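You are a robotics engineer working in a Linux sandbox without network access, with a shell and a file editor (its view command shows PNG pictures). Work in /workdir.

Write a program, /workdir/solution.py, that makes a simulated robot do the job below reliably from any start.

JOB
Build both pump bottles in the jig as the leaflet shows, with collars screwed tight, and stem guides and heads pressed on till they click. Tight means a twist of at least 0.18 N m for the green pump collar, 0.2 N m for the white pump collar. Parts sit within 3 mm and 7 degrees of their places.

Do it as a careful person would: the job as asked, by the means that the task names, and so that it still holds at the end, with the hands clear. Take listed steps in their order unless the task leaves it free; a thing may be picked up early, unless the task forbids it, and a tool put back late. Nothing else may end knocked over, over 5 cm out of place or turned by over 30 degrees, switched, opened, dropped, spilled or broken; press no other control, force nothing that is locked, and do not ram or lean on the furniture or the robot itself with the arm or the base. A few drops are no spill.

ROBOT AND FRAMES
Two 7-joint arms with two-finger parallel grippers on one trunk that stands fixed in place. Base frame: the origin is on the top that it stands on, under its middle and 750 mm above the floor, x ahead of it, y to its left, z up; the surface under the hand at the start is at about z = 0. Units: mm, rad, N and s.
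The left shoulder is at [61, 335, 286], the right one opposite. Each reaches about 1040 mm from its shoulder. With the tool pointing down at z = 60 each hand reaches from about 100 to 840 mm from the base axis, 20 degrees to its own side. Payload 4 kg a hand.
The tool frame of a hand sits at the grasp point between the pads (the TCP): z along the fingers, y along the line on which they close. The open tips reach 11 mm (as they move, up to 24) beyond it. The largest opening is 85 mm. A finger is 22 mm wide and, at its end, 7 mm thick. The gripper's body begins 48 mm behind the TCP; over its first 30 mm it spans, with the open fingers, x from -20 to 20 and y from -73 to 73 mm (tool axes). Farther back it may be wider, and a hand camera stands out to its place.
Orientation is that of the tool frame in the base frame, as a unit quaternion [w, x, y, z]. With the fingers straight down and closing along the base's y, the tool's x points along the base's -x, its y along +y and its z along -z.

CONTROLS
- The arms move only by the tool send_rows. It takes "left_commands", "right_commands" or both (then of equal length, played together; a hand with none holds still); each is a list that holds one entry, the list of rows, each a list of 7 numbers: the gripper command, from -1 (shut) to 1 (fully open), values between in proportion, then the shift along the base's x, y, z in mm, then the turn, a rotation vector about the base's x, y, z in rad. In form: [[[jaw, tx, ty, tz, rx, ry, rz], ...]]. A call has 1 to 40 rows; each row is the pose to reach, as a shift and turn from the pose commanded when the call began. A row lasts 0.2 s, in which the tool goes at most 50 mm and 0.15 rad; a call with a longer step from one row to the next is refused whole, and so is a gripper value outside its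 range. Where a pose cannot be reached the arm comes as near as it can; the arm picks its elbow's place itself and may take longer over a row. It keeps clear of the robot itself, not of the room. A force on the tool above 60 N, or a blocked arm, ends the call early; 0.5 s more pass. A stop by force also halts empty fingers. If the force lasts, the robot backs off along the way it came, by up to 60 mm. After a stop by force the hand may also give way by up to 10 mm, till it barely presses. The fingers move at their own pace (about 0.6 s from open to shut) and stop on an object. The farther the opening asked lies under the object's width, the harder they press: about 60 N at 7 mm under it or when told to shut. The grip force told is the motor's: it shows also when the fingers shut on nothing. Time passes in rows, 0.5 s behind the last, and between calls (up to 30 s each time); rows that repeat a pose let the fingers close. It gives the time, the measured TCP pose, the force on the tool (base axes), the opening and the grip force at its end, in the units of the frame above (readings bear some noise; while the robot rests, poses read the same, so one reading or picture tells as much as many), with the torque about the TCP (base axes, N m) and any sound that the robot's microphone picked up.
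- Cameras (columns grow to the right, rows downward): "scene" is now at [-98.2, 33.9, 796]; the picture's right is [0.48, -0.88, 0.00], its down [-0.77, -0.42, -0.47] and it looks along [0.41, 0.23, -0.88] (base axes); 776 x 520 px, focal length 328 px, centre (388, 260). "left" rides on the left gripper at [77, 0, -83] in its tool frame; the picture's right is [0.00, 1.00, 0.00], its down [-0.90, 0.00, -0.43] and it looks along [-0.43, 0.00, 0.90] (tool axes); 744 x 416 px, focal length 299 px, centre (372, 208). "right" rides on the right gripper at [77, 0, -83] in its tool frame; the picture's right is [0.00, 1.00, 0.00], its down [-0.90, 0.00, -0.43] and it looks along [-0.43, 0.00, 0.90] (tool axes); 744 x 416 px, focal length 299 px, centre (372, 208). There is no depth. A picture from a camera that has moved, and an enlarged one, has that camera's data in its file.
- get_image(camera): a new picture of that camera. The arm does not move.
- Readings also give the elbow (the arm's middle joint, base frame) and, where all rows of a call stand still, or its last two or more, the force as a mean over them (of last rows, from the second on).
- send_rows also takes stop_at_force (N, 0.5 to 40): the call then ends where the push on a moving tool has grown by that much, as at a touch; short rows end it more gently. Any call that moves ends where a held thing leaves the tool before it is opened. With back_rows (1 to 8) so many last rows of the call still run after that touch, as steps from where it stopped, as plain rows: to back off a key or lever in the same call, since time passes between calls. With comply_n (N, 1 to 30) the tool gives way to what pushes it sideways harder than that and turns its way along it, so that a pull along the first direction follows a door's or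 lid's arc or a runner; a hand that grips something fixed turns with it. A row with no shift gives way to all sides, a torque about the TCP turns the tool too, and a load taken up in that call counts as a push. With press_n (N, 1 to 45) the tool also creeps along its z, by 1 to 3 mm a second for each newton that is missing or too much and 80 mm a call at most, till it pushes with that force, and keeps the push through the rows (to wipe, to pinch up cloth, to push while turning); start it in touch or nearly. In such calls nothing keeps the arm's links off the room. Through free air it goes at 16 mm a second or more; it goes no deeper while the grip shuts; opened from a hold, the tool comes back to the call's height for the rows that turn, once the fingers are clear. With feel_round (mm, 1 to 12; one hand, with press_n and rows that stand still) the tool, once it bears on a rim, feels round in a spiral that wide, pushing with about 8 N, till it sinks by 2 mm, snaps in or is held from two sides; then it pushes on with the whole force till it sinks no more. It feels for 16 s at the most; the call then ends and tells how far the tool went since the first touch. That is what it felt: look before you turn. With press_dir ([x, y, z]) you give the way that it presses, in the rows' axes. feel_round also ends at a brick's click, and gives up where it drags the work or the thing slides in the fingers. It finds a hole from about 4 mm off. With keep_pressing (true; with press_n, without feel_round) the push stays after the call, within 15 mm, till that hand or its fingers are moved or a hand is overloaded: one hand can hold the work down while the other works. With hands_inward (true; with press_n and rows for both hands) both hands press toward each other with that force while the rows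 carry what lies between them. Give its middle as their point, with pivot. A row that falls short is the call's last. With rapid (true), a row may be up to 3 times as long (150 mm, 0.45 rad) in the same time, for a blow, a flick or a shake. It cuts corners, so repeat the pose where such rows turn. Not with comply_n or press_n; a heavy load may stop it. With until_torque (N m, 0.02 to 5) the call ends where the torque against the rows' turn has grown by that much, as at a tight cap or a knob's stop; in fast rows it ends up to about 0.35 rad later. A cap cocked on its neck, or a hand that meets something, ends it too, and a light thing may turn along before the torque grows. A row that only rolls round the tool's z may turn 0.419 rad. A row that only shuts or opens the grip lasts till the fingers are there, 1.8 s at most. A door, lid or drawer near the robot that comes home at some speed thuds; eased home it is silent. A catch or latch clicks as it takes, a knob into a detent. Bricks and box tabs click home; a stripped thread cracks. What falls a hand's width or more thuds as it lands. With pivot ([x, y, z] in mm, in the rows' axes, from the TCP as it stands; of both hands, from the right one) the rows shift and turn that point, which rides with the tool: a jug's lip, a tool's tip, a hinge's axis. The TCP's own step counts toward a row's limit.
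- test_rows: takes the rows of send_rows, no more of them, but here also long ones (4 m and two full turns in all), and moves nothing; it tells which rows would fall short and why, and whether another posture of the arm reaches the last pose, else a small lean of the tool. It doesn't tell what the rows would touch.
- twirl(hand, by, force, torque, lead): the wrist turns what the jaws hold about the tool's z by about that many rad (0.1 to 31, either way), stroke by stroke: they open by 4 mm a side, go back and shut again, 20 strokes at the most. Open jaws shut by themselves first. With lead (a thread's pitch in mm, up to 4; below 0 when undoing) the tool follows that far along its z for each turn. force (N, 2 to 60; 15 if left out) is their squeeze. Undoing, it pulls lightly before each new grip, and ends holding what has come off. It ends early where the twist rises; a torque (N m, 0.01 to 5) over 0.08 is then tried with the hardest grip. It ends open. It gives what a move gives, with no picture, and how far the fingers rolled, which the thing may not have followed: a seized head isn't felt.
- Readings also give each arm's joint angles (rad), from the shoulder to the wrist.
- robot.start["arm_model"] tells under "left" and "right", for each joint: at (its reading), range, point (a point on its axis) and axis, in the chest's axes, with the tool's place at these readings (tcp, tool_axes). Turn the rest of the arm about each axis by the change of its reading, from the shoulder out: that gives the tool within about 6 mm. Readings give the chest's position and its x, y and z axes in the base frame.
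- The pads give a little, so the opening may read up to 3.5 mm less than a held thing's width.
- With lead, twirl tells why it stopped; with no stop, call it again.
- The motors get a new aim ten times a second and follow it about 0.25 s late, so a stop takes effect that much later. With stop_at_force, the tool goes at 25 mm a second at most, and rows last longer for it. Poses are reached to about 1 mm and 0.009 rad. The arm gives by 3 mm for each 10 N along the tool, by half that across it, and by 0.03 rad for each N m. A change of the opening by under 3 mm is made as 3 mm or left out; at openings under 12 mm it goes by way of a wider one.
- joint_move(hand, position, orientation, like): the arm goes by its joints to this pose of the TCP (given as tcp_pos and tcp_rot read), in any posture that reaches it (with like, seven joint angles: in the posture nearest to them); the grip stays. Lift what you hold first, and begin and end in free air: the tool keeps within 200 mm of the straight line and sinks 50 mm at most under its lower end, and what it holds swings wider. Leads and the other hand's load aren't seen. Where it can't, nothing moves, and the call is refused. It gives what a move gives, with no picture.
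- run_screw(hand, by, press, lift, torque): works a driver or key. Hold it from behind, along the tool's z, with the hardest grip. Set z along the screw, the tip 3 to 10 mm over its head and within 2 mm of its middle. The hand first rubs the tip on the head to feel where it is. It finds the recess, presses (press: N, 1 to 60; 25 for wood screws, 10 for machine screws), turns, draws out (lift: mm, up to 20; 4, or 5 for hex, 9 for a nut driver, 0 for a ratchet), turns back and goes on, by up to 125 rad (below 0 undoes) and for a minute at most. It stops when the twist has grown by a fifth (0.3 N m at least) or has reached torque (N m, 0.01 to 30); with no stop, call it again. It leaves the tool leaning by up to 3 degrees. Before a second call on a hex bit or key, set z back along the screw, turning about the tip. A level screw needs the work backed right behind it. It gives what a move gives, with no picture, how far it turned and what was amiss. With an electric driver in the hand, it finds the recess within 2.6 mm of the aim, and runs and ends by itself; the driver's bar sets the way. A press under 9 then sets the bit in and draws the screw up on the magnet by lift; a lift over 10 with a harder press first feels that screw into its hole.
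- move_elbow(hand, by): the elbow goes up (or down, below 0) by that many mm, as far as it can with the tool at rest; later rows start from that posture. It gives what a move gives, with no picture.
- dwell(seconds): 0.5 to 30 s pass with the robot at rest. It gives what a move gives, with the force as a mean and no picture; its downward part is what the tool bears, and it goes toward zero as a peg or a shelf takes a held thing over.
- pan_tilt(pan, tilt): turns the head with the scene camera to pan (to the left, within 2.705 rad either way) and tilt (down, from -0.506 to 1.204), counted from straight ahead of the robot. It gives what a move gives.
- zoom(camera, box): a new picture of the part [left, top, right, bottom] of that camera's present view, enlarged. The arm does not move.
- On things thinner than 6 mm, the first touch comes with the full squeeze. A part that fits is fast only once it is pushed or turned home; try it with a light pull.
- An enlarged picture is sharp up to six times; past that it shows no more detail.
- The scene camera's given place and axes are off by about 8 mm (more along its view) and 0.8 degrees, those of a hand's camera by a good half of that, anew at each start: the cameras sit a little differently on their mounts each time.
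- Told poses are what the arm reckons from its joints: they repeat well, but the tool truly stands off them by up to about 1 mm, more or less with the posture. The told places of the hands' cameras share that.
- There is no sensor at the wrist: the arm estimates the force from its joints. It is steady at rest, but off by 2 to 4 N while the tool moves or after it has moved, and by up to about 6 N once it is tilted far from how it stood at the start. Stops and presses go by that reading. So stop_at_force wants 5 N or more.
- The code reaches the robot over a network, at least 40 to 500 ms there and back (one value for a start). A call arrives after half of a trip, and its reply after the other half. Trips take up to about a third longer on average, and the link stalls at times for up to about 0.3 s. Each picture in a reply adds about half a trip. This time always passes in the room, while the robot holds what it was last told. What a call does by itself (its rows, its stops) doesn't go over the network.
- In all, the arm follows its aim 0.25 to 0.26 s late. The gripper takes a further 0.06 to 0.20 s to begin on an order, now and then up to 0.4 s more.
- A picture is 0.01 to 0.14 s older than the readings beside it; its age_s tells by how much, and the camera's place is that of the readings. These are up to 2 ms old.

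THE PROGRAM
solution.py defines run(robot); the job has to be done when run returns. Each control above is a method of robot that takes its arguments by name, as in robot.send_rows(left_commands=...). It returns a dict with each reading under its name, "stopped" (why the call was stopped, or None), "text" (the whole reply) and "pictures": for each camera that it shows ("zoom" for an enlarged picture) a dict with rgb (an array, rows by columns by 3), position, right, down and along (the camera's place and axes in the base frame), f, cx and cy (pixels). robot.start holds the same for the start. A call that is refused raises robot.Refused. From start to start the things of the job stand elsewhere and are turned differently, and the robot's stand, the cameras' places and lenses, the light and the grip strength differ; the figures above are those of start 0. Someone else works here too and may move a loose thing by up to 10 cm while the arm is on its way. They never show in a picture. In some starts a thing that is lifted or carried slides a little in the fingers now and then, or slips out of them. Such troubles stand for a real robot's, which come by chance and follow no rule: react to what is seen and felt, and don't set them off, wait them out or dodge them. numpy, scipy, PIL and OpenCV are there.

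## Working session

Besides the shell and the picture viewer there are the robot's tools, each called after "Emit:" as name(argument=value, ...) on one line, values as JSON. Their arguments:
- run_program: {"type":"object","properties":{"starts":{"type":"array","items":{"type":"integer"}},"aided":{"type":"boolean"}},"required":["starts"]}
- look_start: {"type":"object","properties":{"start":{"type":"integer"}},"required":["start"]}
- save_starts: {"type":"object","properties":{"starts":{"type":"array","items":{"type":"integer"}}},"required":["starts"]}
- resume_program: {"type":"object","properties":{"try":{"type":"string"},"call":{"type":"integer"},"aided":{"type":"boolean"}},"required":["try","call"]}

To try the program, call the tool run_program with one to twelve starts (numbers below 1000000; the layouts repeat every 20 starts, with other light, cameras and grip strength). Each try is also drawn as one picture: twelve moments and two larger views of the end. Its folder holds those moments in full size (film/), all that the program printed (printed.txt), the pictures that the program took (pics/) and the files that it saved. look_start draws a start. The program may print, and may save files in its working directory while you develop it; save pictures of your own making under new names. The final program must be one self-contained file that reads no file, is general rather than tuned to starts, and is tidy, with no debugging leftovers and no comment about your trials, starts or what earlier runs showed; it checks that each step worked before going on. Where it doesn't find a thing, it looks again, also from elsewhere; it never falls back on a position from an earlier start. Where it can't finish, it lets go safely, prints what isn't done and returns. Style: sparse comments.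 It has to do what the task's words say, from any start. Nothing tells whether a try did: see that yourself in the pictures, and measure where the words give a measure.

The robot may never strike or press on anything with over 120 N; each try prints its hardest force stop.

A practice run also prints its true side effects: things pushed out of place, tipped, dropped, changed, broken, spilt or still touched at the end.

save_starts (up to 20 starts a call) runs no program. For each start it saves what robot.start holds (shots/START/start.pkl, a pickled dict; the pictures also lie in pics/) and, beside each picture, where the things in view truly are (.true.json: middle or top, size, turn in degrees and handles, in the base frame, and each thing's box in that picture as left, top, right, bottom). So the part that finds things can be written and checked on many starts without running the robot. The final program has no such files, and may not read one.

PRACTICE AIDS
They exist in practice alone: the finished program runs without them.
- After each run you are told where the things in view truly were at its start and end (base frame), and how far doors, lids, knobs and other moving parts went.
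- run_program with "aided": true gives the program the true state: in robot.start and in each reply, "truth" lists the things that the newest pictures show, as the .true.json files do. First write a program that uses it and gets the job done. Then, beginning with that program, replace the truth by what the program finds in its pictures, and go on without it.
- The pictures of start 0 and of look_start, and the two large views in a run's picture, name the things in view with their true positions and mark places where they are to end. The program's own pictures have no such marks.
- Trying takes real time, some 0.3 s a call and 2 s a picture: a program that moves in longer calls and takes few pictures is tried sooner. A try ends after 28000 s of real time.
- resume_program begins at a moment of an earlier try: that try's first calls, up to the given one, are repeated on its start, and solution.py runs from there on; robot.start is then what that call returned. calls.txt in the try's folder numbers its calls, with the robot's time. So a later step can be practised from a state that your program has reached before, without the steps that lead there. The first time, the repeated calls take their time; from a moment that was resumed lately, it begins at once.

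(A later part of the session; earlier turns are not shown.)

```bash
cd /workdir; cat src/h_job.py src/spy.py
```

```text
# ---------------------------------------------------------------- the job

LANDMARKS = {BOTTLE: [SOCKET], CHAMBER: [BOTTLE], BALL: [CHAMBER], SPRING: [CHAMBER], PISTON: [CHAMBER],
             COLLAR: [CHAMBER, PISTON], GUIDE: [PISTON, COLLAR], HEAD: [PISTON, GUIDE]}
BARE = {CHAMBER: CHAMBER_BARE, PISTON: 32.}
NUDGES = [vec(0, 0, 0)] + [reach * heading(k * np.pi / 2 + reach) for reach in (.9, 1.8) for k in (0, 2, 1, 3)]


class Job(Bench):

    def go(self, arm, p, R, u):
        if not arm.travel(p, R, u, self.solids(arm)):
            raise Trouble(f'the {arm.side} arm finds no free way')

    def study(self, arm, parts, margin):
        X = np.concatenate([part.points() for part in parts])
        return develop(arm.look(np.concatenate([X + margin * way for way in CIRCLE[::12]])), parts[0].middle())

    def options(self, part, pump):
        """The ways to take a part and put it into the pump; either end of a lying spring may go in first."""
        ways = [part]
        if part.kind is SPRING and lean(part.R[:, 2]) > 1:
            ways.append(Part(SPRING, part.colour, part.at(SPRING.height), part.R @ about(0, np.pi)))
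        solids = self.solids(None, [part]), self.solids(None, [part, *pump.parts.values()])
        for arm in self.arms:
            swap = .6 * (abs(self.other(arm).joints() - PARKED)[:6].max() > .2)
            for way in ways:
                for cost, plan in plans(arm, way, pump.axis, self.jig_axes, self.ceiling(), *solids):
                    yield cost + swap, plan, part, way.R

    def choose(self, kind, pump):
        """The cheapest way to take a suitable part and put it into the pump."""
        for patch in self.patches(kind):
            options = [option for part in self.loose if str(part) == str(pump.model(kind)) for option in self.options(part, pump)]
            if options:
                cost, plan, part, R = min(options, key=lambda option: option[0])
                note('plan', cost)  #dbg
                if (R != part.R).any():
                    part.foot, part.R = part.at(kind.height), R
                return plan, part
            if patch is not None:
                self.survey(*patch)
        raise Trouble(f'no {pump.model(kind)} can be found and reached')

    def patches(self, kind):
        """Where to look for a part that is not where it was."""
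        usual = self.jig + (TALL_PARTS if kind in (BOTTLE, CHAMBER) else SMALL_PARTS)
        centres = [self.last_seen.get(kind, usual), usual, self.jig + vec(30, 0, 0), usual + vec(-130, 0, 0), usual + vec(130, 0, 0)]
        return [(centre, PATCH, [kind], kind in self.dropped) for centre in centres] + [None]

    def take(self, plan, part):
        arm, kind = plan.arm, part.kind
        self.make_way(arm)
        arm.grip(plan.opening)
        self.go(arm, *plan.pick)
        self.loose.remove(part)
        self.last_seen[kind] = part.middle()
        views = [self.study(arm, [part], 20)]
        p, R = part.foot + part.R @ plan.grip[0], part.R @ plan.grip[1]
        arm.move(p - HOVER * R[:, 2], R)
        views.append(self.study(arm, [part], 12))
        screens = self.screens()
        if kind is BALL:
            seen = moved(part, np.r_[level_shift([part], views, screens, 3)[0], 0, 0, 0])
            seen = fit(seen, views, screens, leeway(vec(1, 1, .4), .001), ())
        else:
            seen = settled(fit(part, views, screens), views, screens)
        change = difference(seen, part)
        note('take', part, arm.side, 'slant %.2f' % lean(-plan.grip[1][:, 2]), plan.opening, seen.foot, seen.R[:, 2], change, round(rating(seen, views, screens), 2))  #dbg
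        if rating(seen, views, screens) < .3:
            raise Trouble(f'the {part} is not where it was')
        self.loose.append(seen)
        p, R = seen.foot + seen.R @ plan.grip[0], seen.R @ plan.grip[1]
        if norm(change[:3]) > 6 or norm(change[3:]) > .3 or finger_room(p[None], R[None], [plan.opening], self.solids(None, [seen])) < -1:
            raise Trouble(f'the {part} has to be taken another way')
        arm.move(p - 32 * R[:, 2], R)
        arm.resync()
        if arm.line(p, R, 3., stop_at_force=7) and norm(arm.p - p) > 2:
            raise Trouble(f'the fingers met something on their way to the {part}')
        note('   at', (arm.measured()[0] - p) @ R, rotvec(R.T @ arm.measured()[1]) * 100)  #dbg
        arm.grip(0)
        self.loose.remove(seen)
        p, R = arm.measured()
        held = seen.carried(-R.T @ p, R.T)
        held = moved(held, np.r_[0, -held.at(kind.levels[0])[1], 0, rotvec(swing(held.R[:, 2], unit(held.R[:, 2] * vec(1, 0, 1))))])
        arm.held, arm.origin = held, (seen, plan.pick)
        note('   gap', arm.gap)  #dbg
        arm.holding()
        arm.line(arm.p + 25 * UP, step=6.)
        self.dropped.add(kind)
        arm.move(arm.p + (self.ceiling() - arm.holding().points()[:, 2].min()) * UP)
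        arm.holding()

    def sight(self, arm, pump, kinds):
        """Measures where the pump's axis is and how the part sits in the hand."""
        marks = [pump.parts[kind] for kind in kinds]
        held = [arm.holding()] if arm.held else []
        view = self.study(arm, marks + held, 7)
        if held:
            p, R = view.hand
            held = [in_hand(arm.held.carried(p, R), view)]
            arm.held = held[0].carried(-R.T @ p, R.T)
        screens = [box for part in held for box in part.screens()] + self.screens(pump.parts.values())
        shift, score = level_shift(marks, [view], screens, 5)
        note('   sight', shift, round(score, 2), pump.axis + shift[:2])  #dbg
        if score < .3:
            raise Trouble(f'the {marks[0]} is not where it was put')
        pump.shift(shift)

    def pose_for(self, arm, foot):
        """The tool's pose that sets the held part upright with its foot there."""
        R = swing(arm.R @ arm.held.R[:, 2], UP) @ arm.R
        if arm.held.kind is HEAD:
            R = goals(HEAD, self.jig_axes)[0] @ arm.held.R.T
        return foot - R @ arm.held.foot, R

    def feel_in(self, arm, pump, nudge):
        """Lowers the held part into the pump; returns whether it got down to its rest."""
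        kind, axis = arm.held.kind, vec(*pump.axis, 0) + nudge
        arm.move(*self.pose_for(arm, axis + kind.entry * UP))
        arm.resync()
        arm.move(*self.pose_for(arm, axis + kind.entry * UP))
        note('   over', arm.holding().foot - axis, arm.holding().R[:, 2] * 100)  #dbg
        rest = rest_height(kind, -arm.held.R.T @ arm.held.foot, arm.held.R.T)
        stopped = arm.line(arm.p + (rest - 2.5 * (rest == kind.rest) - kind.entry) * UP, step=1.2, stop_at_force=7)
        foot = arm.holding().foot
        note('   felt', foot - axis, bool(stopped), arm.read('ft_force'))  #dbg
        return foot[2] < rest + 2.5

    def press(self, arm, pump):
        """Presses the held part on, harder and harder, till it clicks."""
        kind, aim = arm.held.kind, arm.read('tcp_pos')
        outward, last = unit((aim - SHOULDER[arm.side]) * vec(1, 1, 0)), 4
        for force in (10, 17, 24, 31, 38, 45, 45):
            back = (aim - arm.read('tcp_pos')) * vec(1, 1, 0) - .06 * (force - last) * outward
            reply = arm.rows(np.outer(np.minimum(np.arange(1, 9) / 4, 1), np.r_[back, 0, 0, 0]), press_n=force,
                             press_dir=[0, 0, -1], keep_pressing=True)
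            last = force
            note('   press', force, arm.holding().foot - vec(*pump.axis, 0), arm.read('ft_force'))  #dbg
            if any(sound in reply['text'] for sound in ('snap', 'click')):
                return
        raise Trouble(f'the {arm.held} does not click')

    def put_in(self, plan, pump):
        arm, kind = plan.arm, plan.arm.held.kind
        self.go(arm, *plan.place)
        for k, nudge in enumerate([NUDGES[0], *NUDGES]):
            if k < 2:
                self.sight(arm, pump, LANDMARKS[kind])
                p, R = self.pose_for(arm, vec(*pump.axis, self.ceiling() - 10))
                arm.move(p, R)
            if self.feel_in(arm, pump, nudge):
                break
            arm.move(arm.p + 3 * UP)
            if not k:
                arm.move(p, R)
                arm.move(*plan.place[:2])
        else:
            raise Trouble(f'the {arm.held} does not go in')
        if kind in (GUIDE, HEAD):
            self.press(arm, pump)
        arm.ease()
        part = arm.holding()
        arm.grip(kind.width + 10)
        arm.held = None
        self.check(arm, pump, part, plan)

    def check(self, arm, pump, part, plan):
        """Looks from two sides whether a part that was let go sits where it should."""
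        kind = part.kind
        part.foot, part.bare = vec(*pump.axis, kind.rest if kind is COLLAR else kind.seat), BARE.get(kind, 0.)
        part.R = swing(part.R[:, 2], UP) @ part.R
        mark = pump.parts[CHAMBER] if kind in (BALL, SPRING) else part
        self.last_seen[kind] = part.middle()
        arm.move(arm.p + (max(self.ceiling(), part.at(kind.height)[2] + 18) + 30 - arm.p[2]) * UP)
        views = [self.study(arm, [mark], 8)]
        arm.move(*plan.place[:2])
        views.append(self.study(arm, [mark], 8))
        if kind in (CHAMBER, BALL, SPRING):  #dbg
            arm.line(vec(*(pump.axis - (arm.R @ CAMERA_PLACE)[:2]), arm.p[2]))  #dbg
            note('   bore', arm.p, self.study(arm, [mark], 8).index)  #dbg
        screens = self.screens(pump.parts.values())
        seen = moved(mark, np.r_[level_shift([mark], views, screens, 3)[0], 0, 0, 0])
        seen = fit(seen, views, screens, leeway(2, .03, .1), ())
        change, sharp = difference(seen, mark), sharpness(seen, views, screens)
        note('   check', part, change, sharp)  #dbg
        if sharp.mean() < .3 or abs(change[2]) > 3 or lean(seen.R[:, 2]) > .1:
            note('CHECK FAILED')  #dbg
            change = 0 * change  #dbg
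        pump.parts[kind] = part
        pump.shift(change[:3] * vec(1, 1, 0))
        self.dropped.discard(kind)

    def twist(self, arm):
        """The mean torque on a still hand against a clockwise turn."""
        readings = []
        for _ in range(3):
            arm.call('dwell', seconds=.5)
            readings.append(arm.read('wrist_torque')[2])
        note('   twists', readings, self.other(arm).read('wrist_torque'))  #dbg
        return np.mean(readings)

    def screw(self, pump):
        """Screws a collar tight with one hand while the other holds the bottle."""
        solids = self.solids(None, pump.parts.values())
        options = [option for arm in self.arms for option in screwings(arm, self.other(arm), pump.axis, self.ceiling(), solids)]
        if not options:
            raise Trouble(f'the {pump.glass} bottle cannot be held')
        cost, holder, over, hold, first, length = min(options, key=lambda option: option[0])
        note('screw plan', round(cost, 1), holder.side, -over[1][:, 2], over[2], -first[1][:, 2], first[2], length)  #dbg
        arm, collar = self.other(holder), pump.parts[COLLAR]
        self.make_way(holder)
        holder.grip(85)
        self.go(holder, *over)
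        if holder.line(hold, step=5., stop_at_force=7):
            raise Trouble(f'the hand met something on its way to the {pump.glass} bottle')
        holder.grip(53)
        note('   hold', holder.gap, holder.read('grasp_force'), holder.read('ft_force'), holder.read('tcp_pos') - hold, holder.joints())  #dbg
        arm.grip(COLLAR_GAP)
        self.go(arm, *first)
        self.sight(arm, pump, [PISTON, COLLAR])
        rolls = np.linspace(0, length, int(length / .13) + 2)
        R, turned = about(2, -rolls) @ first[1], 0
        arm.move(vec(*wrench_place(pump.axis, 0, R[0])[:2], arm.p[2]))
        while turned < 24:
            path = wrench_place(pump.axis, collar.foot[2], R) - np.outer(rolls, PITCH / (2 * np.pi) * UP)
            arm.line(path[0], R[0], 8.)
            arm.grip(COLLAR.width - 3.5)
            height, start = arm.read('tcp_pos')[2], arm.measured()[1]
            note('   gripped', arm.read('tcp_pos') - path[0], arm.read('ft_force'), arm.read('wrist_torque'), arm.joints())  #dbg
            reply = arm.rows(np.c_[path - path[0], -np.outer(rolls, UP)][1:], press_n=7, press_dir=[0, 0, -1], until_torque=.3)
            rolled = -rotvec(arm.measured()[1] @ start.T)[2]
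            turned += rolled
            collar.foot[2] = max(collar.foot[2] + min(arm.read('tcp_pos')[2] - height, 0), COLLAR.seat)
            note('   stroke', round(rolled, 2), round(turned, 2), arm.read('tcp_pos'), round(arm.read('tcp_pos')[2] - height, 1), arm.gap, arm.read('grasp_force'), arm.read('ft_force'), arm.read('wrist_torque'), holder.read('wrist_torque'), reply['stopped'])  #dbg
            tight = reply['stopped'] and turned > 6
            if tight:
                arm.rows(np.outer(np.arange(1, 6) / 5, [0, 0, 0, 0, 0, -.15]))
                twist = self.twist(arm)
            arm.ease()
            arm.grip(COLLAR_GAP)
            if tight and twist - self.twist(arm) > .3:
                break
        else:
            note('NOT TIGHT')  #dbg
        collar.foot[2] = COLLAR.seat
        arm.line(path[0], R[0], 8.)
        arm.move(*first[:2])
        holder.grip(85)
        self.make_way(holder)
        holder.move(over[0])

    def build(self):
        self.last_seen, self.dropped = {}, set()
        self.explore()
        for kind in ORDER:
            for pump in self.pumps:
                for _ in range(3):
                    try:
                        plan, part = self.choose(kind, pump)
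                        self.take(plan, part)
                        break
                    except Trouble as trouble:
                        note('TROUBLE', trouble)  #dbg
                        if any(arm.held for arm in self.arms) or 'reached' in str(trouble): raise  #dbg
                        plan.arm.line(vec(*plan.arm.p[:2], max(plan.arm.p[2], self.ceiling() + 30)))  #dbg
                self.put_in(plan, pump)
                if kind is COLLAR:
                    self.screw(pump)
        for arm in self.arms:
            arm.park(self.solids(arm))


def run(robot):
    Job(robot).build()

import sys, pickle, time, traceback
np.set_printoptions(precision=2, suppress=True, linewidth=220)
_spy = None
def note(*a):
    print('[%d %.0fs]' % (len(_spy.log), _spy.now) if _spy else '', *a, flush=True)
class Spy:
    def __init__(s, robot):
        s._r = robot; s.start = robot.start; s.Refused = robot.Refused; s.now = 0
        s.log = [('start', {}, s._slim(robot.start))]; s.truth = {}
    def _slim(s, r):
        r = dict(r)
        r['pictures'] = {k: {a: b for a, b in p.items() if a != 'rgb'} for k, p in (r.get('pictures') or {}).items()}
        return r
    def __getattr__(s, name):
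        f = getattr(s._r, name)
        def g(**k):
            try: r = f(**k)
            except s.Refused as e:
                s.log.append((name, k, str(e))); raise
            s.log.append((name, k, s._slim(r))); s.now = r.get('time', s.now)
            x = [l for l in r['text'].split('\n') if l.startswith(('heard', 'stopped')) or 'leant' in l]
            if x: note('   TEXT', name, x)
            return r
        return g
_run = run
def run(robot):
    global _spy
    so = sys.stdout; sys.stdout = open('out.txt', 'w'); _spy = Spy(robot); t0 = time.process_time()
    try: _run(_spy)
    except Exception: traceback.print_exc(file=sys.stdout)
    finally:
        note('cpu %.0f' % (time.process_time() - t0))
        pickle.dump(_spy.log, open('log.pkl', 'wb')); sys.stdout.close(); sys.stdout = so
        print(''.join(l[:200] for l in open('out.txt').readlines()[-3:]))
```

```bash
cd /workdir; cat tmp/rp.py tmp/mv.py tmp/o.sh tmp/dry.py tmp/dr.sh; ls; ls tmp; df -h . | tail -1; du -sh *
```

```text
"""replay helpers: from tmp.rp import *"""
import pickle,glob,os,sys,time,re
import numpy as np, cv2
np.set_printoptions(precision=2,suppress=True,linewidth=220)
def note(*a): print(*a)
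for _f in sorted(glob.glob('/workdir/src/?_*.py')): exec(compile(open(_f).read(),_f,'exec'))
def folder(r): return r if os.path.isdir(r) else sorted(glob.glob('/workdir/runs/'+r+'*'))[-1]
class End(Exception): pass
class Replay:
    class Refused(Exception): pass
    def __init__(s,run):
        s.dir=folder(run); s.all=pickle.load(open(s.dir+'/log.pkl','rb')); s.log=[0]
        s.files={}
        for f in glob.glob(s.dir+'/pics/*.png'):
            n,c=os.path.basename(f)[:-4].split('_'); s.files[int(n),c]=f
        s.order=sorted(k for k in s.files if k[0]>0)
        mine=[(i,c) for i,l in enumerate(s.all) if i and not isinstance(l[2],str) for c in l[2]['pictures']]
        s.map=dict(zip(mine,s.order)); s.start=s.reply(0)
    def reply(s,i):
        r=dict(s.all[i][2]); r['pictures']={c:dict(p,rgb=cv2.imread(s.files[s.map[i,c] if i else (0,c)])[:,:,::-1].copy()) for c,p in r['pictures'].items()}
        return r
    def __getattr__(s,name):
        def g(**k):
            i=len(s.log)
            if i>=len(s.all) or s.all[i][0]!=name: raise End(f'{i} {name} {k}')
            s.log.append(0)
            if isinstance(s.all[i][2],str): raise s.Refused(s.all[i][2])
            return s.reply(i)
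        return g
    def state(s,i): return next(l[2] for l in s.all[i::-1] if not isinstance(l[2],str) and 'left_tcp_pos' in l[2])
    def zooms(s): return [i for i,l in enumerate(s.all) if l[0]=='zoom']
    def view(s,i):
        r=s.reply(i); h=s.all[i][1]['camera']
        if 'arms' not in s.__dict__:
            s.arms={k:Arm(s,k,dict(s.start)) for k in SHOULDER}
            F=[[vec(*map(float,x.split())) for x in m] for m in re.findall(r'fit \[(.*?)\] \[(.*?)\] \[(.*?)\]',open(s.dir+'/out.txt').read())]
            if '/023_' in s.dir and os.path.exists('/workdir/tmp/cal.pkl'):
                c=pickle.load(open('/workdir/tmp/cal.pkl','rb'))[s.dir[-3:]]; F=[(c[k][0][:,:2],c[k][1],c[k][2]*vec(0,1,1)) for k in ('right','left')]
            for k,f in zip(('right','left'),F): s.arms[k].correction,s.arms[k].cast=f[1:]; s.sockets=np.c_[f[0].reshape(2,2),[32,32]]
        a=s.arms[h]; a.readings=s.state(i); v=a.view(r['pictures']['zoom']); v.side=h; v.truth=r.get('truth'); v.index=i; v.state=a.readings
        return v
def montage(ims,n=3,w=560,out='/workdir/tmp/a.png'):
    a=[cv2.resize(np.ascontiguousarray(im[:,:,::-1]),(w,int(w*im.shape[0]/im.shape[1])),interpolation=cv2.INTER_AREA) for im in ims]
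    h=max(x.shape[0] for x in a); a=[np.pad(x,((0,h-x.shape[0]),(0,0),(0,0))) for x in a]
    while len(a)%n: a.append(0*a[0])
    cv2.imwrite(out,np.vstack([np.hstack(a[i:i+n]) for i in range(0,len(a),n)]))
def dots(im,uv,c=(255,0,0),r=1):
    for p in np.reshape(uv,(-1,2)):
        if np.isfinite(p).all() and abs(p).max()<5000: cv2.circle(im,(int(round(p[0]*8)),int(round(p[1]*8))),r*8,c,-1,cv2.LINE_AA,3)

def truth(r):
    T={}
    for l in r.all:
        if not isinstance(l[2],str):
            for t in l[2].get('truth') or []: T[t['name'],tuple(t['centre'])]=t
    return list(T.values())
KINDS={'bottle':BOTTLE,'chamber':CHAMBER,'ball':BALL,'spring':SPRING,'piston':PISTON,'collar':COLLAR,'guide':GUIDE,'head':HEAD}
def true_parts(T):
    out=[]
    for t in T:
        n=t['name']; k=[v for a,v in KINDS.items() if n.endswith(a)]
        if not k or n.startswith('green pump head') or t['centre'][0]>600: continue
        k=k[0]; c=next((c for c in('green','white','blue','brown') if c in n),{'spring':'steel','ball':'steel','piston':'cream','chamber':'cream'}.get(k.name))
        R=about(2,np.radians(t['yaw'] or 0))@about(0,np.radians(t['tilt'] or 0))
        f=vec(*t['centre'])-R[:,2]*k.height/2-(12.5*R[:,0]*-1 if k is HEAD else 0)
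        p=Part(k,c,f,R); p.t=t; out.append(p)
    return out
def draw(view,parts,c=(255,0,0),up=1):
    im=cv2.resize(view.rgb,None,fx=up,fy=up,interpolation=cv2.INTER_CUBIC)
    for p in parts: dots(im,(p.outline(view)[1]+.5)*up-.5,c,1)
    return im
def crop(im,view,X,half,up=1):
    u=(view.project(X)+.5)*up; h=half*view.scale(X)*up
    return cv2.warpAffine(im,np.array([[100/h,0,100-u[0]*100/h],[0,100/h,100-u[1]*100/h]]),(200,200),flags=cv2.INTER_AREA)
OLD={'left':vec(-1.3,4.5,-.6,-.1,.68,.64),'right':vec(.22,1.23,-5.09,.16,-1.42,.35)}
def old_views(run):
    out=[]; st=pickle.load(open('/workdir/shots/19/start.pkl','rb'))
    class Rb: start=st; log=[0]
    for l in pickle.load(open(folder(run)+'/log.pkl','rb')):
        if l['cam']=='scene': continue
        a=Arm(Rb,l['cam'],dict(st)); a.correction=OLD[l['cam']]; a.readings=l['state']; a.cast=vec(0,.03,-.09)
        v=a.view(l['pic']); v.tag=l['tag']; v.truth=l['truth']; v.side=l['cam']; v.state=l['state']; out.append(v)
    return out
# python3 -m tmp.mv RUN regex : when things moved
from tmp.rp import *
r=Replay(sys.argv[1]); last={}
for i,l in enumerate(r.all):
    if isinstance(l[2],str): continue
    for t in l[2].get('truth') or []:
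        if re.search(sys.argv[2],t['name']):
            v=(*t['centre'],t['yaw'] or 0,t['tilt'] or 0); k=t['name']
            if k not in last or np.abs(np.subtract(v,last[k][1])).max()>1.5: print(i,'(prev seen %s)'%(last[k][0] if k in last else None),k,v); last[k]=(i,v)
            last[k]=(i,last[k][1])
# sh tmp/o.sh RUN  -> condensed log
cut -c1-190 /workdir/runs/$1/out.txt | grep -v "gripped\|cal \|   at\|   gap\|TEXT.*stopped in row\|bore\|found\|^  File\|^    \|^Trace" | sed 's/^\[\([0-9]*\) [0-9]*s\]/\1/; s/np.float64//g; s/  */ /g; s/\[ /[/g; s/ \]/]/g'
from tmp.rp import *
import tmp.rp as m
from tmp.sim import Dry
def scene(s,quiet=True):
    r=Replay(f'023_start{s}'); z=r.zooms(); r.view(z[0])
    d=Dry(s%20); d.start=r.start; d.s=dict(r.start); j=Job(d); j.find_jig(); j.set_jig(r.sockets); j.fence()
    j.pumps=[Pump(g,t,k) for (g,t),k in zip(COLOURS,j.sockets)]; j.last_seen={}; j.dropped=set()
    j.views_of=lambda arm,c,h:[develop(r.view(i),c) for i in (z[4:8] if arm is j.right else z[12:16])]
    j.survey(j.jig+SMALL_PARTS,PATCH,ORDER[2:]); j.survey(j.jig+TALL_PARTS,PATCH,ORDER[:2])
    j.patches=lambda k:[None]
    return j
def cached(s):
    c=pickle.load(open(f'tmp/scene{s}.pkl','rb')); j=Job(Dry(s%20)); j.set_jig(c['sockets']); j.borders=c['borders']
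    def mk(t,d):
        o=object.__new__(getattr(m,t)); o.__dict__.update(d); return o
    j.fittings={k:[mk(*x) for x in v] for k,v in c['fit'].items()}; j.fence()
    j.loose=[Part(KINDS[k],*a) for k,*a in c['loose']]
    j.pumps=[Pump(g,t,k) for (g,t),k in zip(COLOURS,j.sockets)]; j.last_seen={}; j.dropped=set(); j.patches=lambda k:[None]
    return j
if __name__=='__main__':
  for s in map(int,sys.argv[1:]):
    L=[]; m.note=lambda *a:L.append(a)
    t=time.time(); j=cached(s); o=[]
    t=time.time()
    for kind in ORDER:
        for pump in j.pumps:
            try:
                plan,part=j.choose(kind,pump); a=plan.arm; j.make_way(a); n=a.robot.n
                j.go(a,*plan.pick); j.loose.remove(part)
                o.append(f"{kind.name[:2]}{a.side[0].upper()} {L[-1][1]:.1f} s{lean(-plan.grip[1][:,2]):.1f}"+('n' if plan.opening<kind.width+10 else ''))
                j.go(a,*plan.place)
                if a.robot.n-n>2: o[-1]+=f' +{a.robot.n-n-2}'
                pump.parts[kind]=Part(kind,part.colour,vec(*pump.axis,kind.seat),goals(kind,j.jig_axes)[0])
                if kind is COLLAR:
                    h,(st,R,u),first,length=j.plan_screwing(pump); o.append(f"HOLD{h.side[0]} {L[-1][1]:.1f} {-R[:,2].round(1)} len{length:.1f}")
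            except Trouble as e: o.append('!!'+str(e))
    print(s,' | '.join(o),round(time.time()-t))
python3 -m tmp.dry 100 121 143 105 106 > tmp/o1.txt 2>&1 & python3 -m tmp.dry 128 150 111 132 117 > tmp/o2.txt 2>&1; wait; cat tmp/o1.txt tmp/o2.txt | sed 's/np.float64//g; s/array//g; s/ s0.0//g; s/can be found and reached//g'
__pycache__
dev
mk.sh
pics
runs
shots
solution.py
src
start0
tmp
a.png
all.txt
b.png
c.png
cache.py
cal.pkl
cal.py
col.py
det.py
det2.py
dr.sh
dry.py
dump.py
m.py
mont.py
mv.py
o.sh
o1.txt
o2.txt
prof.py
rect.py
rp.py
sc0.png
sc1.png
sc2.png
sc3.png
sc4.png
scene100.pkl
scene105.pkl
scene106.pkl
scene111.pkl
scene117.pkl
scene121.pkl
scene128.pkl
scene132.pkl
scene143.pkl
scene150.pkl
shape.py
sim.py
t.py
t1.py
t2.py
t3.py
t4.py
t5.py
t6.py
t7.py
t8.py
/dev/vda        252G  2.3G   79G   3% /
8.0K	NOTES.md
32K	__pycache__
52K	dev
4.0K	mk.sh
4.0K	pics
788M	runs
87M	shots
84K	solution.py
100K	src
1.4M	start0
19M	tmp
```

```bash
cd /workdir; sh tmp/o.sh 024_start19 | cut -c1-170 | head -230
```

```text
10 fit [278.79 297.87 278.86 203.87] [-1.1 0.69 -3.22 0.38 -0.87 -0.04] [0. 0.01 -0.09] 0.119
18 board [353.32 61.37] 243.0 123.0 0.0
28 fit [278.42 297.09 278.52 203.09] [-1.66 3.8 -1.48 -0.26 0.87 0.36] [0. 0.05 -0.13] 0.167
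36 plan 0.9967726282917055
41 take blue bottle left slant 0.25 37.0 [237.7 424.26 3.84] [-0. 0. 1.] [1.1 -0.54 -2.42 -0. -0. 0.] 0.66
48 in hand False [0. -2. 0.] 0.86 [-0.43 0.18 -0.34 -0. 0. -0.]
48 sight [-0.8 -0.5 0.] 0.97 [277.99 297.37]
51 over [-0.02 0.91 36.4] [0.09 -0.45 100.]
52 felt [0.41 0.58 5.99] False [-1. -1.2 0.5]
57 check blue bottle [-0.33 0.09 -1.76 0.01 -0. -0.] [0.84 0.93]
57 plan 0.7708213840679393
62 take brown bottle left slant 0.00 37.0 [234.48 508.42 3.68] [0. -0. 1.] [1.64 0.22 -1.43 -0. -0. -0.] 0.84
69 in hand False [-1.5 0. 0.] 0.91 [-0.39 0.24 -0.43 -0. 0.01 0.]
69 sight [-0.7 -0.4 0.] 1.0 [278.16 203.47]
72 over [0.41 -0.49 35.71] [-0.03 -0.05 100.]
73 felt [-0.2 -0.14 6.01] False [0.3 -1. 0.6]
78 check brown bottle [-0.52 -0.49 -1.71 0.01 0. 0.] [0.84 0.82]
78 plan 0.9646755829249081
83 take chamber left slant 0.00 32.6 [382.19 408.7 14.94] [-0. 0. 1.] [0.47 -0.13 -0.16 -0. -0. -0.] 0.84
90 in hand False [0. 0.5 0.] 0.82 [0.22 0.01 -0.06 -0. 0. -0.]
90 sight [-0.2 -0.6 0.] 0.79 [277.46 296.85]
93 over [0.37 -0.94 70.2] [0.34 0.28 100.]
94 felt [0.77 -0.84 56.5] True [-0.3 -0.8 0.1]
98 in hand False [0. 0.5 0.] 0.82 [0.08 -0.01 -0.12 -0. 0. -0.]
98 sight [0.1 0.2 0.] 0.8 [277.56 297.05]
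101 over [-0.7 0.2 69.73] [-0.01 -0.13 100.]
102 felt [0.51 0.46 16.43] False [-0.4 -1.5 4.5]
110 check chamber [-0.47 -0.64 -0.46 0.01 -0.01 -0.] [0.85 0.88]
110 plan 0.8793431229724713
115 take chamber left slant 0.00 32.6 [390.6 478.6 15.05] [-0. -0. 1.] [0.21 0.22 -0.14 -0. -0. -0.] 0.86
122 in hand False [0.5 -1.5 0.] 0.73 [-0.1 -0.12 -0.3 0. 0. -0.]
122 sight [-0.3 -0.3 0.] 0.84 [277.34 202.68]
125 over [0.25 -0.2 69.96] [-0.4 -0. 100.]
126 felt [0.16 -0.36 16.76] True [0.8 -0.1 0.5]
133 check chamber [-0.43 -0.53 -1.1 0.01 -0. -0.] [0.89 0.85]
133 plan 2.055504353790964
138 take ball left slant 0.00 21.8 [252.29 24.9 13.45] [-0. 0. 1.] [-1.03 -1.46 0.35 -0. -0. 0.] 0.71
145 in hand False [0. -0.5 -0.] 0.99 [-0.2 0.05 -0.16 -0. 0. 0.]
145 sight [0. -0.2 0.] 0.85 [277.09 296.22]
148 over [0.21 0.37 146.01] [0. 0.13 100.]
149 felt [-0.29 0.27 142.41] False [0.1 -1.1 -0.8]
156 check ball [0.34 0.49 -0.21 0.02 -0.02 -0.] [0.84 0.84]
156 plan 2.670516747911955
162 take ball right slant 0.00 21.8 [252.2 85.35 13.31] [0. 0. 1.] [-1.12 -1.02 0.21 -0. 0. 0.] 0.65
169 in hand False [0. 0. -0.] 0.99 [-0.13 -0.01 -0.11 -0. 0. 0.]
169 sight [0.7 0.5 0.] 0.9 [277.61 202.66]
172 over [0.2 0.06 146.51] [0.52 0.22 100.]
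173 felt [-0.1 0.16 142.71] False [1.1 -1.1 1.8]
180 check ball [-0.24 0.21 -0.25 0.02 -0.02 -0.] [0.76 0.91]
180 plan 0.23330978508566835
185 take spring right slant 0.00 26.6 [325.9 -14.11 -0.59] [0. -0. 1.] [-0.24 -0.19 -0.27 0. 0. -0.] 0.75
192 in hand False [0. 1. -0.15] 0.96 [-0.43 0.05 -0.12 -0. -0.01 -0.]
192 sight [0.4 -0.1 0.] 0.87 [277.83 296.61]
195 over [-0.07 0.37 146.32] [-0.5 0.41 100.]
196 felt [-0.27 0.47 130.02] False [2.3 -0.6 -0.5]
203 check spring [0.61 0.37 0.7 0.02 -0.01 -0.] [0.77 0.89]
203 plan 0.3383632568074705
208 take spring right slant 0.00 26.6 [279.33 69.17 5.11] [0. 0. 1.] [-0.65 -0.06 -0.4 0. 0. -0.] 0.64
215 in hand False [-0.5 0. 0.] 0.99 [-0.4 0.01 -0.32 -0. 0. -0.]
215 sight [0.4 -0.1 0.] 0.84 [277.77 202.77]
218 over [-0.03 0.49 146.62] [-0.07 0.03 100.]
219 felt [-0.63 0.19 129.12] False [0.9 0.3 2.2]
226 check spring [-0.08 0.14 0.12 0.01 0.01 0.] [0.77 0.86]
226 plan 0.18642659594793104
231 take piston right slant 0.00 21.0 [338.36 127.52 0.69] [-0. -0. 1.] [0.37 -0.37 0.77 0. 0. 0.] 0.94
238 in hand False [0. 0.5 0.] 0.95 [0.06 0.18 0.16 -0. -0.01 0.]
238 sight [-0.5 -0.2 0.] 0.86 [277.94 296.78]
241 over [-0.2 0.15 144.83] [-0.04 -0.09 100.]
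242 felt [-0.5 0.05 114.03] False [0.6 0.1 4.9]
249 check piston [-0.54 0.11 -0.22 -0.01 -0.01 0.] [0.84 0.71]
249 plan 0.19262506640812843
254 take piston right slant 0.00 21.0 [322.81 58.23 7.34] [0. 0. 1.] [-0.03 0.02 1.55 -0. 0. 0.] 0.72
261 in hand False [0.5 0. -0.03] 0.95 [0.33 0.09 0.25 -0. -0. -0.]
261 sight [-0.4 -0.2 0.] 0.86 [277.29 202.71]
264 over [0.26 -0.32 145.29] [-0.37 0.13 100.]
265 felt [-0.1 1.22 114.69] False [2.4 -1.7 6.2]
272 check piston [-1.07 1.01 -1. -0.02 -0.02 -0.] [0.91 0.72]
272 plan 0.2818752109680805
277 take green collar right slant 0.00 42.1 [372.81 25.15 6.67] [0. 0. 1.] [-0.31 -0.39 0.94 -0. 0. -0.] 0.98
284 in hand False [0. 0. 0.] 0.99 [0.06 0.06 -0.18 0. -0. 0.]
284 sight [0.2 -0.6 0.] 0.79 [277.6 296.29]
287 over [-1.05 0.36 145.95] [0.02 0.22 100.]
288 felt [-0.55 0.56 131.45] True [3.2 0. 1.9]
292 in hand False [0. 0. 0.] 0.99 [0.07 0.01 -0.1 0. 0. 0.]
292 sight [-0.1 0.1 0.] 0.78 [277.5 296.39]
295 over [0.47 0.75 146.35] [0.18 -0.39 100.]
296 felt [0.6 1.03 122.15] True [1. -1.5 2.4]
301 check green collar [0.58 1.32 1.5 0. -0.01 -0.] [0.89 0.99]
301 screw plan 4.6 left [0.87 0. 0.5] [0.53 1.07 -1.09 1.67 0.28 1.84 -0.8] [-0. -0. 1.] [1.24 0.98 0. 0.61 -0. 1.55 0.65] 0.9817477042468103
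306 hold 56.0 19.3 [0. -0.1 1.9] [1.12 -0.21 0.12] [0.44 1.29 -0.89 1.64 0.45 1.63 -0.72]
309 sight [-0.8 -0.4 0.] 0.88 [277.28 297.31]
313 stroke 0.98 0.98 [277. 298.2 146.9] -0.9 29.1 26.7 [0.5 -0.8 6.6] [0.06 0.16 0.01] [-0.14 0.02 0.18] None
318 stroke 0.99 1.96 [277.4 297.5 144.] -0.7 29.1 22.0 [-0.9 3.5 6.1] [-0.25 0.02 -0.11] [-0.01 -0.24 0.07] None
324 stroke 0.98 2.95 [277.3 297.7 143.4] -1.2 29.1 22.1 [0.7 1.6 5.8] [0.09 0.41 0.11] [-0.12 -0.1 0.03] None
329 stroke 0.98 3.93 [277.5 297.5 140.6] -0.6 28.8 21.7 [0.1 -0.5 6.] [0.4 0.34 0.05] [-0.13 -0.14 0.09] None
334 stroke 0.97 4.9 [276.5 297.8 140.2] -0.5 28.4 15.9 [-1.7 1.6 9.2] [0.14 0.25 -0.11] [-0.12 -0.22 0.06] None
340 stroke 0.97 5.88 [277.7 297.3 140.6] -1.0 28.8 21.1 [-0.4 2.5 7.1] [0.21 0.24 -0.03] [-0.06 -0.16 0.05] None
346 stroke 0.98 6.85 [277.5 297.5 140.7] -0.7 28.8 21.5 [-1.7 0.4 6.8] [0.43 0.12 0.03] [-0.11 -0.13 -0.01] None
352 stroke 0.98 7.83 [277.4 297.3 140.3] -0.8 29.1 22.2 [0.1 2.9 5.7] [-0.11 0.42 0.04] [0.05 -0.13 -0.12] None
358 stroke 0.98 8.81 [277. 297.5 137.9] -0.4 29.1 27.5 [0.3 2.6 7.] [0.09 0.4 0.17] [-0.02 -0.04 -0.12] None
364 stroke 0.92 9.73 [277.3 297.8 138.9] -0.8 29.1 22.0 [1.7 0.5 1.8] [-0.03 0.4 -0.12] [-0.07 -0.13 -0.14] stopped in row 8 (right hand): the torque grew by the amount a
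368 twists [(-0.09), (-0.09), (-0.05)] [0.04 -0.08 -0.21]
372 twists [(-0.07), (-0.07), (-0.06)] [0.08 -0.07 -0.22]
375 stroke 0.18 9.91 [277.8 297.7 141.9] 0.2 28.4 19.5 [0.8 0.4 1.5] [-0.24 0.22 -0.21] [0.02 0.07 0.14] stopped in row 3 (right hand): the torque grew by the amount aske
379 twists [(0.3), (0.22), (0.36)] [-0.17 -0.07 -0.37]
383 twists [(-0.18), (-0.17), (-0.17)] [-0.17 0.08 0.14]
388 plan 0.35589711204488184
395 take white collar left slant 0.00 42.1 [372.09 84.81 6.77] [0. -0. 1.] [-0.88 -0.54 0.83 0. 0. -0.] 0.88
402 in hand False [0. 0. 0.] 0.89 [0.24 -0.04 -0.27 0. 0. -0.]
402 sight [0.6 -1.5 0.] 0.78 [276.82 202.22]
405 over [0.32 -0.41 145.84] [0.13 0.06 100.]
406 felt [0.72 -0.31 130.34] True [-0.5 0.3 -0.1]
410 in hand False [0. 0. 0.] 0.9 [0.17 -0.01 -0.23 0. 0. -0.]
410 sight [0. 0.2 0.] 0.76 [276.82 202.42]
413 over [-0.18 -0.26 146.27] [-0.33 0.01 100.]
414 felt [0.75 -0.14 130.57] True [-0.6 0. 0.9]
417 over [0.25 -0.5 145.67] [0.06 -0.2 100.]
418 felt [0.75 -0.2 122.37] True [0.5 -0.2 1.4]
423 check white collar [1.35 1.2 0.48 0. -0. 0.] [0.85 0.94]
423 screw plan 2.6 left [-0.51 -0.61 0.61] [-1.4 0.46 0. 2.23 0.7 1.25 0.36] [0.04 0.19 0.98] [0.97 0.97 0.71 0.81 -0.55 1.71 0.08] 0.9817477042468103
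427 hold 55.2 16.8 [0.8 1.3 2.1] [0.23 0.17 0.65] [-1.41 0.84 0.02 2.27 0.85 0.93 0.04]
430 sight [0.5 0.4 0.] 0.79 [278.67 204.02]
434 stroke 0.98 0.98 [282. 205.5 146.4] -0.5 28.8 25.3 [-0.8 0. 6.4] [-0.4 -0.1 0.12] [-0.42 0.24 0.13] None
440 stroke 0.98 1.96 [281.3 205.5 146.5] -0.7 28.4 21.5 [2.5 -2.8 6.8] [0. 0.17 -0.09] [-0.4 0.28 0.05] None
445 stroke 0.98 2.94 [281.7 205.6 143.4] -0.8 28.8 21.0 [-1.7 -2. 5.9] [0.33 -0.03 -0.06] [-0.3 0.3 0.1] None
450 stroke 0.98 3.93 [281.9 205.6 142.6] -0.9 28.8 20.6 [-0.2 -0.6 8.4] [0.02 0.19 -0.01] [-0.33 0.35 0.09] None
455 stroke 0.98 4.91 [282. 205.3 141.8] -0.6 29.1 22.4 [0.7 -0.4 4.4] [0.35 0.31 -0.02] [-0.33 0.29 0.12] None
460 stroke 0.98 5.88 [282.1 205.4 140.9] -0.8 29.1 22.1 [-2.4 -0.2 5.8] [0. -0.16 0.05] [-0.18 0.23 0.19] None
466 stroke 0.14 6.03 [280.4 207.2 142.2] -0.1 29.1 21.5 [1.5 1.2 1.3] [0.01 0.36 -0.32] [-0.25 0.2 0.14] stopped in row 3 (right hand): the torque grew by the amount aske
470 twists [(-0.18), (-0.17), (-0.17)] [-0.26 0.2 0.11]
474 twists [(-0.18), (-0.17), (-0.18)] [-0.26 0.22 0.12]
477 stroke 0.98 7.01 [282.4 205.5 141.9] -1.0 28.4 16.6 [0.9 -2.2 8.8] [0.03 0.05 -0.2] [-0.24 0.25 0.15] None
483 stroke 0.99 8.0 [282.3 205.7 142.] -0.6 28.8 21.6 [2.6 -1.1 5.3] [-0.46 -0.02 -0.03] [-0.17 0.17 0.21] None
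488 stroke 0.98 8.98 [281.8 205.6 137.7] -0.7 29.1 21.2 [3.2 -1.6 7.8] [-0.42 0.34 -0.07] [-0.28 0.15 0.16] None
494 stroke 0.95 9.93 [282.5 205.9 139.7] -0.7 29.1 25.8 [2.9 -1. 1.1] [0.08 0.35 -0.32] [-0.33 0.26 0.47] stopped in row 8 (right hand): the torque grew by the amount ask
498 twists [(0.0), (-0.01), (0.04)] [-0.47 0.02 -0.13]
502 twists [(-0.1), (-0.1), (-0.1)] [-0.23 0.22 0.14]
505 stroke 0.07 10.0 [279.3 208. 140.6] 0.1 28.8 20.6 [2.1 -1.1 0.2] [0.14 0.45 -0.4] [-0.28 0.41 0.67] stopped in row 2 (right hand): the torque grew by the amount asked
509 twists [(0.2), (0.17), (0.13)] [0. 0.24 -0.04]
513 twists [(-0.14), (-0.12), (-0.13)] [-0.24 0.16 0.16]
516 stroke 0.22 10.21 [280.4 208.6 140.2] -0.8 28.8 19.8 [4.2 -0.5 1.6] [0.22 0.45 -0.5] [-0.1 0.28 0.35] stopped in row 3 (right hand): the torque grew by the amount ask
520 twists [(0.18), (0.11), (0.13)] [-0.26 0.12 -0.09]
524 twists [(-0.22), (-0.22), (-0.22)] [-0.15 0.24 0.14]
529 plan 1.35428206008601
535 take green guide left slant 0.00 36.6 [412.35 84.94 6.82] [-0. 0. 1.] [-0.79 -0.77 1.13 -0. -0. 0.] 0.99
542 in hand False [0. 0. 0.] 0.95 [0.12 0. 0.13 -0. -0. -0.]
542 sight [0.7 -0.6 0.] 0.87 [277.98 296.71]
545 over [0.4 -0.02 170.4] [0.29 -0.34 100.]
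546 felt [0.3 -0.22 135.5] True [-0.5 0.3 1.8]
547 press 10 [0.78 -0.43 135.] [-0.9 1.4 11.1]
548 press 17 [1.11 -0.17 135.1] [-1.9 0.6 17.]
549 press 24 [0.99 0.03 134.9] [-2.7 0.3 24.2]
550 TEXT send_rows ['heard: snap']
550 press 31 [1.37 0.02 134.2] [-2.7 0.9 32.2]
557 check green guide [-0.58 -0.46 -0.65 0.04 -0.01 -0.] [0.66 0.7]
557 plan 1.1400956440702723
562 take white guide left slant 0.00 36.6 [448.65 -23.24 -0.03] [-0. -0. 1.] [-0.55 -0.71 0.13 0. 0. 0.] 0.98
569 in hand False [0. -0.5 -0.03] 0.73 [-0.16 -0.02 -0.44 -0. -0. 0.]
569 sight [-1.5 -1.3 0.] 0.79 [277.17 202.72]
572 over [-0.11 0.45 170.71] [-0.11 -0.18 100.]
573 felt [0.79 0.05 135.01] True [0. -0.4 1.6]
574 press 10 [1.58 -0.42 134.81] [-0.6 -0.6 10.5]
575 press 17 [1.26 -0.61 134.51] [0.7 -0.1 15.2]
576 TEXT send_rows ['heard: snap']
576 press 24 [1.01 -0.22 133.61] [-0.2 -0.2 22.8]
583 check white guide [0.92 0.21 0.61 0.01 -0.02 -0.] [0.53 0.56]
583 plan 0.6315173422664363
588 take green head left slant 0.00 37.0 [451.98 24.71 12.46] [-0. 0. 1.] [-1.11 -0.71 0.31 -0. -0. 0.] 0.99
595 in hand False [0. 0. 0.03] 0.94 [-0.33 -0.01 0.44 0. 0. 0.01]
595 sight [0. 0.9 0.] 0.72 [277.4 297.15]
598 over [-0.06 0.17 171.12] [-0.1 -0.09 100.]
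599 felt [0.54 -0.63 165.22] True [0.6 -0.4 0.3]
600 press 10 [1.2 -0.28 164.12] [0.3 0. 9.5]
601 press 17 [1.4 -0.98 162.52] [-0.9 0. 16.6]
602 TEXT send_rows ['heard: snap']
602 press 24 [1.55 -0.72 158.32] [-1.8 0. 23.4]
609 check green head [0.71 -0.69 -0.65 -0.01 0. 0.] [0.78 0.89]
609 plan 0.47382170724291167
614 take white head left slant 0.00 37.0 [451.6 85.03 13.42] [-0. -0. 1.] [-1.44 -0.27 1.04 -0. -0. -0.] 0.91
621 in hand False [0. 0.5 0.] 0.71 [0.2 -0.02 0.26 -0. -0. -0.01]
621 sight [-0.7 1. 0.] 0.55 [277.39 203.92]
624 over [-0.16 0.57 171.16] [-0.14 -0.06 100.]
625 felt [1.04 0.37 167.26] True [-0.3 -0.9 1.8]
626 press 10 [1.09 -0.58 166.56] [0.2 -0.2 9.5]
627 press 17 [1.94 -0.23 165.66] [-0.5 -1.1 15.5]
628 press 24 [1.34 -0.03 164.56] [-0.6 -0.8 25.4]
629 press 31 [1.79 -0.28 163.16] [-0.8 -1.7 29.8]
630 TEXT send_rows ['heard: snap']
630 press 38 [2.09 -0.08 159.16] [-0.4 0.1 36.1]
638 check white head [1.18 -1.73 -0.99 -0.02 -0.02 -0.02] [0.51 0.41]
639 cpu 91
```

```bash
cd /workdir; cat tmp/sim.py tmp/cache.py; sed -n 1,45p tmp/all.txt | cut -c1-200
```

```text
"""kinematic dry run of dev/s1 on the saved starts (no pictures)"""
from tmp.rp import *
import tmp.rp as m
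class Dry:
    class Refused(Exception): pass
    def __init__(s,i):
        s.start=pickle.load(open(f'shots/{i}/start.pkl','rb')); s.log=[]; s.t=0; s.n=0; s.s=dict(s.start)
    def joint_move(s,hand,position,orientation,like):
        u=vec(*like)*JOINT_SIGNS[hand]; s.t+=1+2*abs(vec(*like)-s.s[hand+'_joint angles']).max(); s.n+=1
        r={hand+'_tcp_pos':position,hand+'_tcp_rot':orientation,hand+'_joint angles':like,hand+'_elbow':forward(hand,u)[2],'stopped':None}; s.s.update(r); return r
if __name__=='__main__':
  m.note=lambda *a:None
  for i in range(20):
    r=Dry(i); b=Bench(r); b.find_jig(); o=[]
    try:
      for arm,c,d in ((b.right,vec(50,-195,15),290),(b.left,vec(50,185,80),330)):
        b.make_way(arm); roll=np.pi/2 if arm is b.left else -np.pi/2
        for way,shift in ((1,-115),(1,55),(-1,55),(-1,-115)):
            arm.vantage(b.jig+vec(0,shift,32),235,UP,[way*roll],b.solids(arm)); C=arm.R@arm.mount; o.append('%d/%d'%(np.degrees(np.arctan2(C[1,0],C[0,0])),np.degrees(lean(-C[:,2]))))
        o.append('|')
        for az in np.radians([-45,45,135,-135]):
            arm.vantage(b.jig+c,d,unit(UP+.55*heading(az)),[0,np.pi],b.solids(arm)); e=arm.p+arm.R@CAMERA_PLACE-b.jig-c; o.append('(%d,%d)'%tuple(e[:2]))
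    except Trouble as e: o.append(str(e))
    print(i,r.n,int(r.t),' '.join(o))
from tmp.dry import *
m.note=lambda *a:None
for s in map(int,sys.argv[1:]):
    j=scene(s)
    pickle.dump(dict(loose=[(p.kind.name,p.colour,p.foot,p.R,p.bare) for p in j.loose],fit={k:[(type(x).__name__,x.__dict__) for x in v] for k,v in j.fittings.items()},sockets=j.sockets,borders=j.borders),open(f'tmp/scene{s}.pkl','wb'))
0 [432.6, 452.8, 279.1] [375.3, 24.8, 278.8] [0.503, 1.08]
   dust cap [644, 531, 108] -106.0 0
   empty blue bottle [312, 334, 61] 77.0 0
   green pump collar [312, -25, 9] 109.0 0
   green pump head [667, 449, 160] None None
   green pump swivel [667, 446, 136] None None
   green spout head [348, 52, 23] -87.0 0
   green stem guide [306, 98, 12] 3.0 0
   pump chamber [323, 415, 78] 0.0 0
   pump chamber [323, 485, 78] 0.0 0
   pump piston [131, 119, 33] -24.0 0
   pump piston [216, 50, 33] 152.0 0
   pump spring [226, -14, 15] -84.0 0
   pump spring [273, 36, 21] 19.0 0
   white pump collar [266, 96, 15] 3.0 0
   white spout head [345, 112, 23] -87.0 0
   white stem guide [215, 110, 12] 175.0 0
1 [375.4, 502.1, 363.6] [376.2, -0.5, 359.7] [0.33, 1.002]
   empty blue bottle [323, 394, 67] -155.0 0
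   empty brown bottle [354, 500, 67] 81.0 0
   green pump collar [260, -10, 13] -82.0 15
   green spout head [433, -32, 11] 42.0 0
   green stem guide [255, 122, 12] 11.0 0
   pump chamber [435, 397, 78] -3.0 0
   pump chamber [438, 467, 78] -3.0 0
   pump piston [346, 48, 33] -108.0 0
   pump piston [363, 4, 33] 42.0 0
   pump spring [280, 28, 21] -1.0 0
   pump spring [320, -15, 7] 179.0 90
   valve ball [240, 28, 17] -1.0 0
   valve ball [240, 88, 17] -1.0 0
   white pump collar [360, 87, 15] -1.0 0
   white spout head [429, 115, 17] -167.0 0
   white stem guide [400, 27, 12] -1.0 0
2 [422.3, 477.6, 310.7] [371.7, 53.9, 281.3] [0.714, 0.993]
   empty blue bottle [233, 429, 67] -110.0 0
   empty brown bottle [376, 510, 67] 167.0 0
   green pump collar [372, 25, 15] 0.0 0
   green spout head [365, -25, 11] 157.0 0
   green stem guide [421, 39, 12] -15.0 0
   pump chamber [414, 403, 78] -11.0 0
   pump chamber [427, 471, 78] -11.0 0
   pump piston [332, 25, 35] 0.0 0
   pump piston [451, -24, 27] -95.0 0
   pump spring [234, -15, 15] -153.0 0
```

```bash
cd /workdir; python3 - <<'E'
import re,collections
H={'bottle':122,'chamber':126,'ball':8.8,'spring':30,'piston':54,'collar':18.5,'guide':12,'head':22}
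D=collections.defaultdict(collections.Counter)
for l in open('tmp/all.txt'):
    m=re.match(r'\s+(.*) \[(.*)\] (\S+) (\S+)',l)
    if not m: continue
    k=[k for k in H if m[1].endswith(k)]
    c=[float(x) for x in m[2].split(',')]
    if not k or c[0]>600: continue
    D[k[0]][(round(c[2]-H[k[0]]/2),m[4])]+=1
for k,v in D.items(): print(k,sorted(v.items()))
E
cat tmp/det2.py | head -40; ls runs | tail -20 | tr '\n' ' '
```

```text
bottle [((0, '0'), 3), ((3, '11'), 2), ((4, '11'), 1), ((4, '12'), 1), ((6, '0'), 32)]
collar [((0, '0'), 9), ((3, '14'), 1), ((4, '14'), 1), ((4, '15'), 1), ((4, '18'), 2), ((5, '19'), 1), ((5, '20'), 1), ((5, '21'), 2), ((5, '23'), 1), ((6, '0'), 21)]
head [((0, '0'), 7), ((6, '0'), 8), ((12, '0'), 25)]
guide [((0, '0'), 9), ((4, '21'), 2), ((4, '22'), 1), ((4, '23'), 2), ((4, '24'), 2), ((5, '26'), 1), ((5, '29'), 1), ((6, '0'), 22)]
chamber [((15, '0'), 40)]
piston [((-21, '97'), 1), ((-6, '47'), 3), ((-5, '44'), 1), ((0, '0'), 11), ((6, '0'), 22), ((8, '0'), 2)]
spring [((-8, '90'), 9), ((0, '0'), 11), ((6, '0'), 20)]
ball [((13, '0'), 31)]
from tmp.rp import *
W=[Part(k,c,vec(0,0,0),np.eye(3),b) for k,c,b in [(CHAMBER,'cream',113)]*2+[(BOTTLE,'blue',0),(BOTTLE,'brown',0)]]
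for s in (100,121,143,105,106,128,150,111,132,117):
  r=Replay(f'023_start{s}'); z=r.zooms()
  V=[r.view(i) for i in z[12:16]]; b=Bench(r); b.find_jig(); b.set_jig(r.sockets); b.fence(); c=b.jig+vec(50,185,80)
  for v in V: develop(v,c)
  t=time.time(); F=search(W,V,b.jig+vec(-160,0,1),b.jig+vec(280,340,146),b.fixed+b.fittings['jig']+b.fittings['leaflet']+b.fittings['wall']); t=time.time()-t
  out=[]
  for p in true_parts(truth(r)):
    if p.kind not in (BOTTLE,CHAMBER): continue
    m=[f for f in F if str(f)==str(p)]
    cen=lambda f:f.at(f.kind.height/2)
    if not m: out.append(f'MISSING {p}'); continue
    f=min(m,key=lambda f:norm(cen(f)-p.t['centre'])); d=cen(f)-p.t['centre']
    out.append(f"{f.colour[:2]} {norm(d[:2]):.1f},{d[2]:.1f} {np.degrees(lean(f.R[:,2])):.0f}/{p.t['tilt']} {f.score:.2f}")
  rest=sorted([f for f in search.found if not any(overlap(f,o) or overlap(o,f) for o in F)],key=lambda f:-f.score)[:2]
  print(s,f'{t:.0f}s',' | '.join(out),' REST',[(str(f),round(float(f.score),2)) for f in rest])
021_start59 022_start0 022_start10 022_start5 023_start100 023_start105 023_start106 023_start111 023_start117 023_start121 023_start128 023_start132 023_start143 023_start150 024_start100 024_start106 024_start121 024_start15 024_start19 024_start9 
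```

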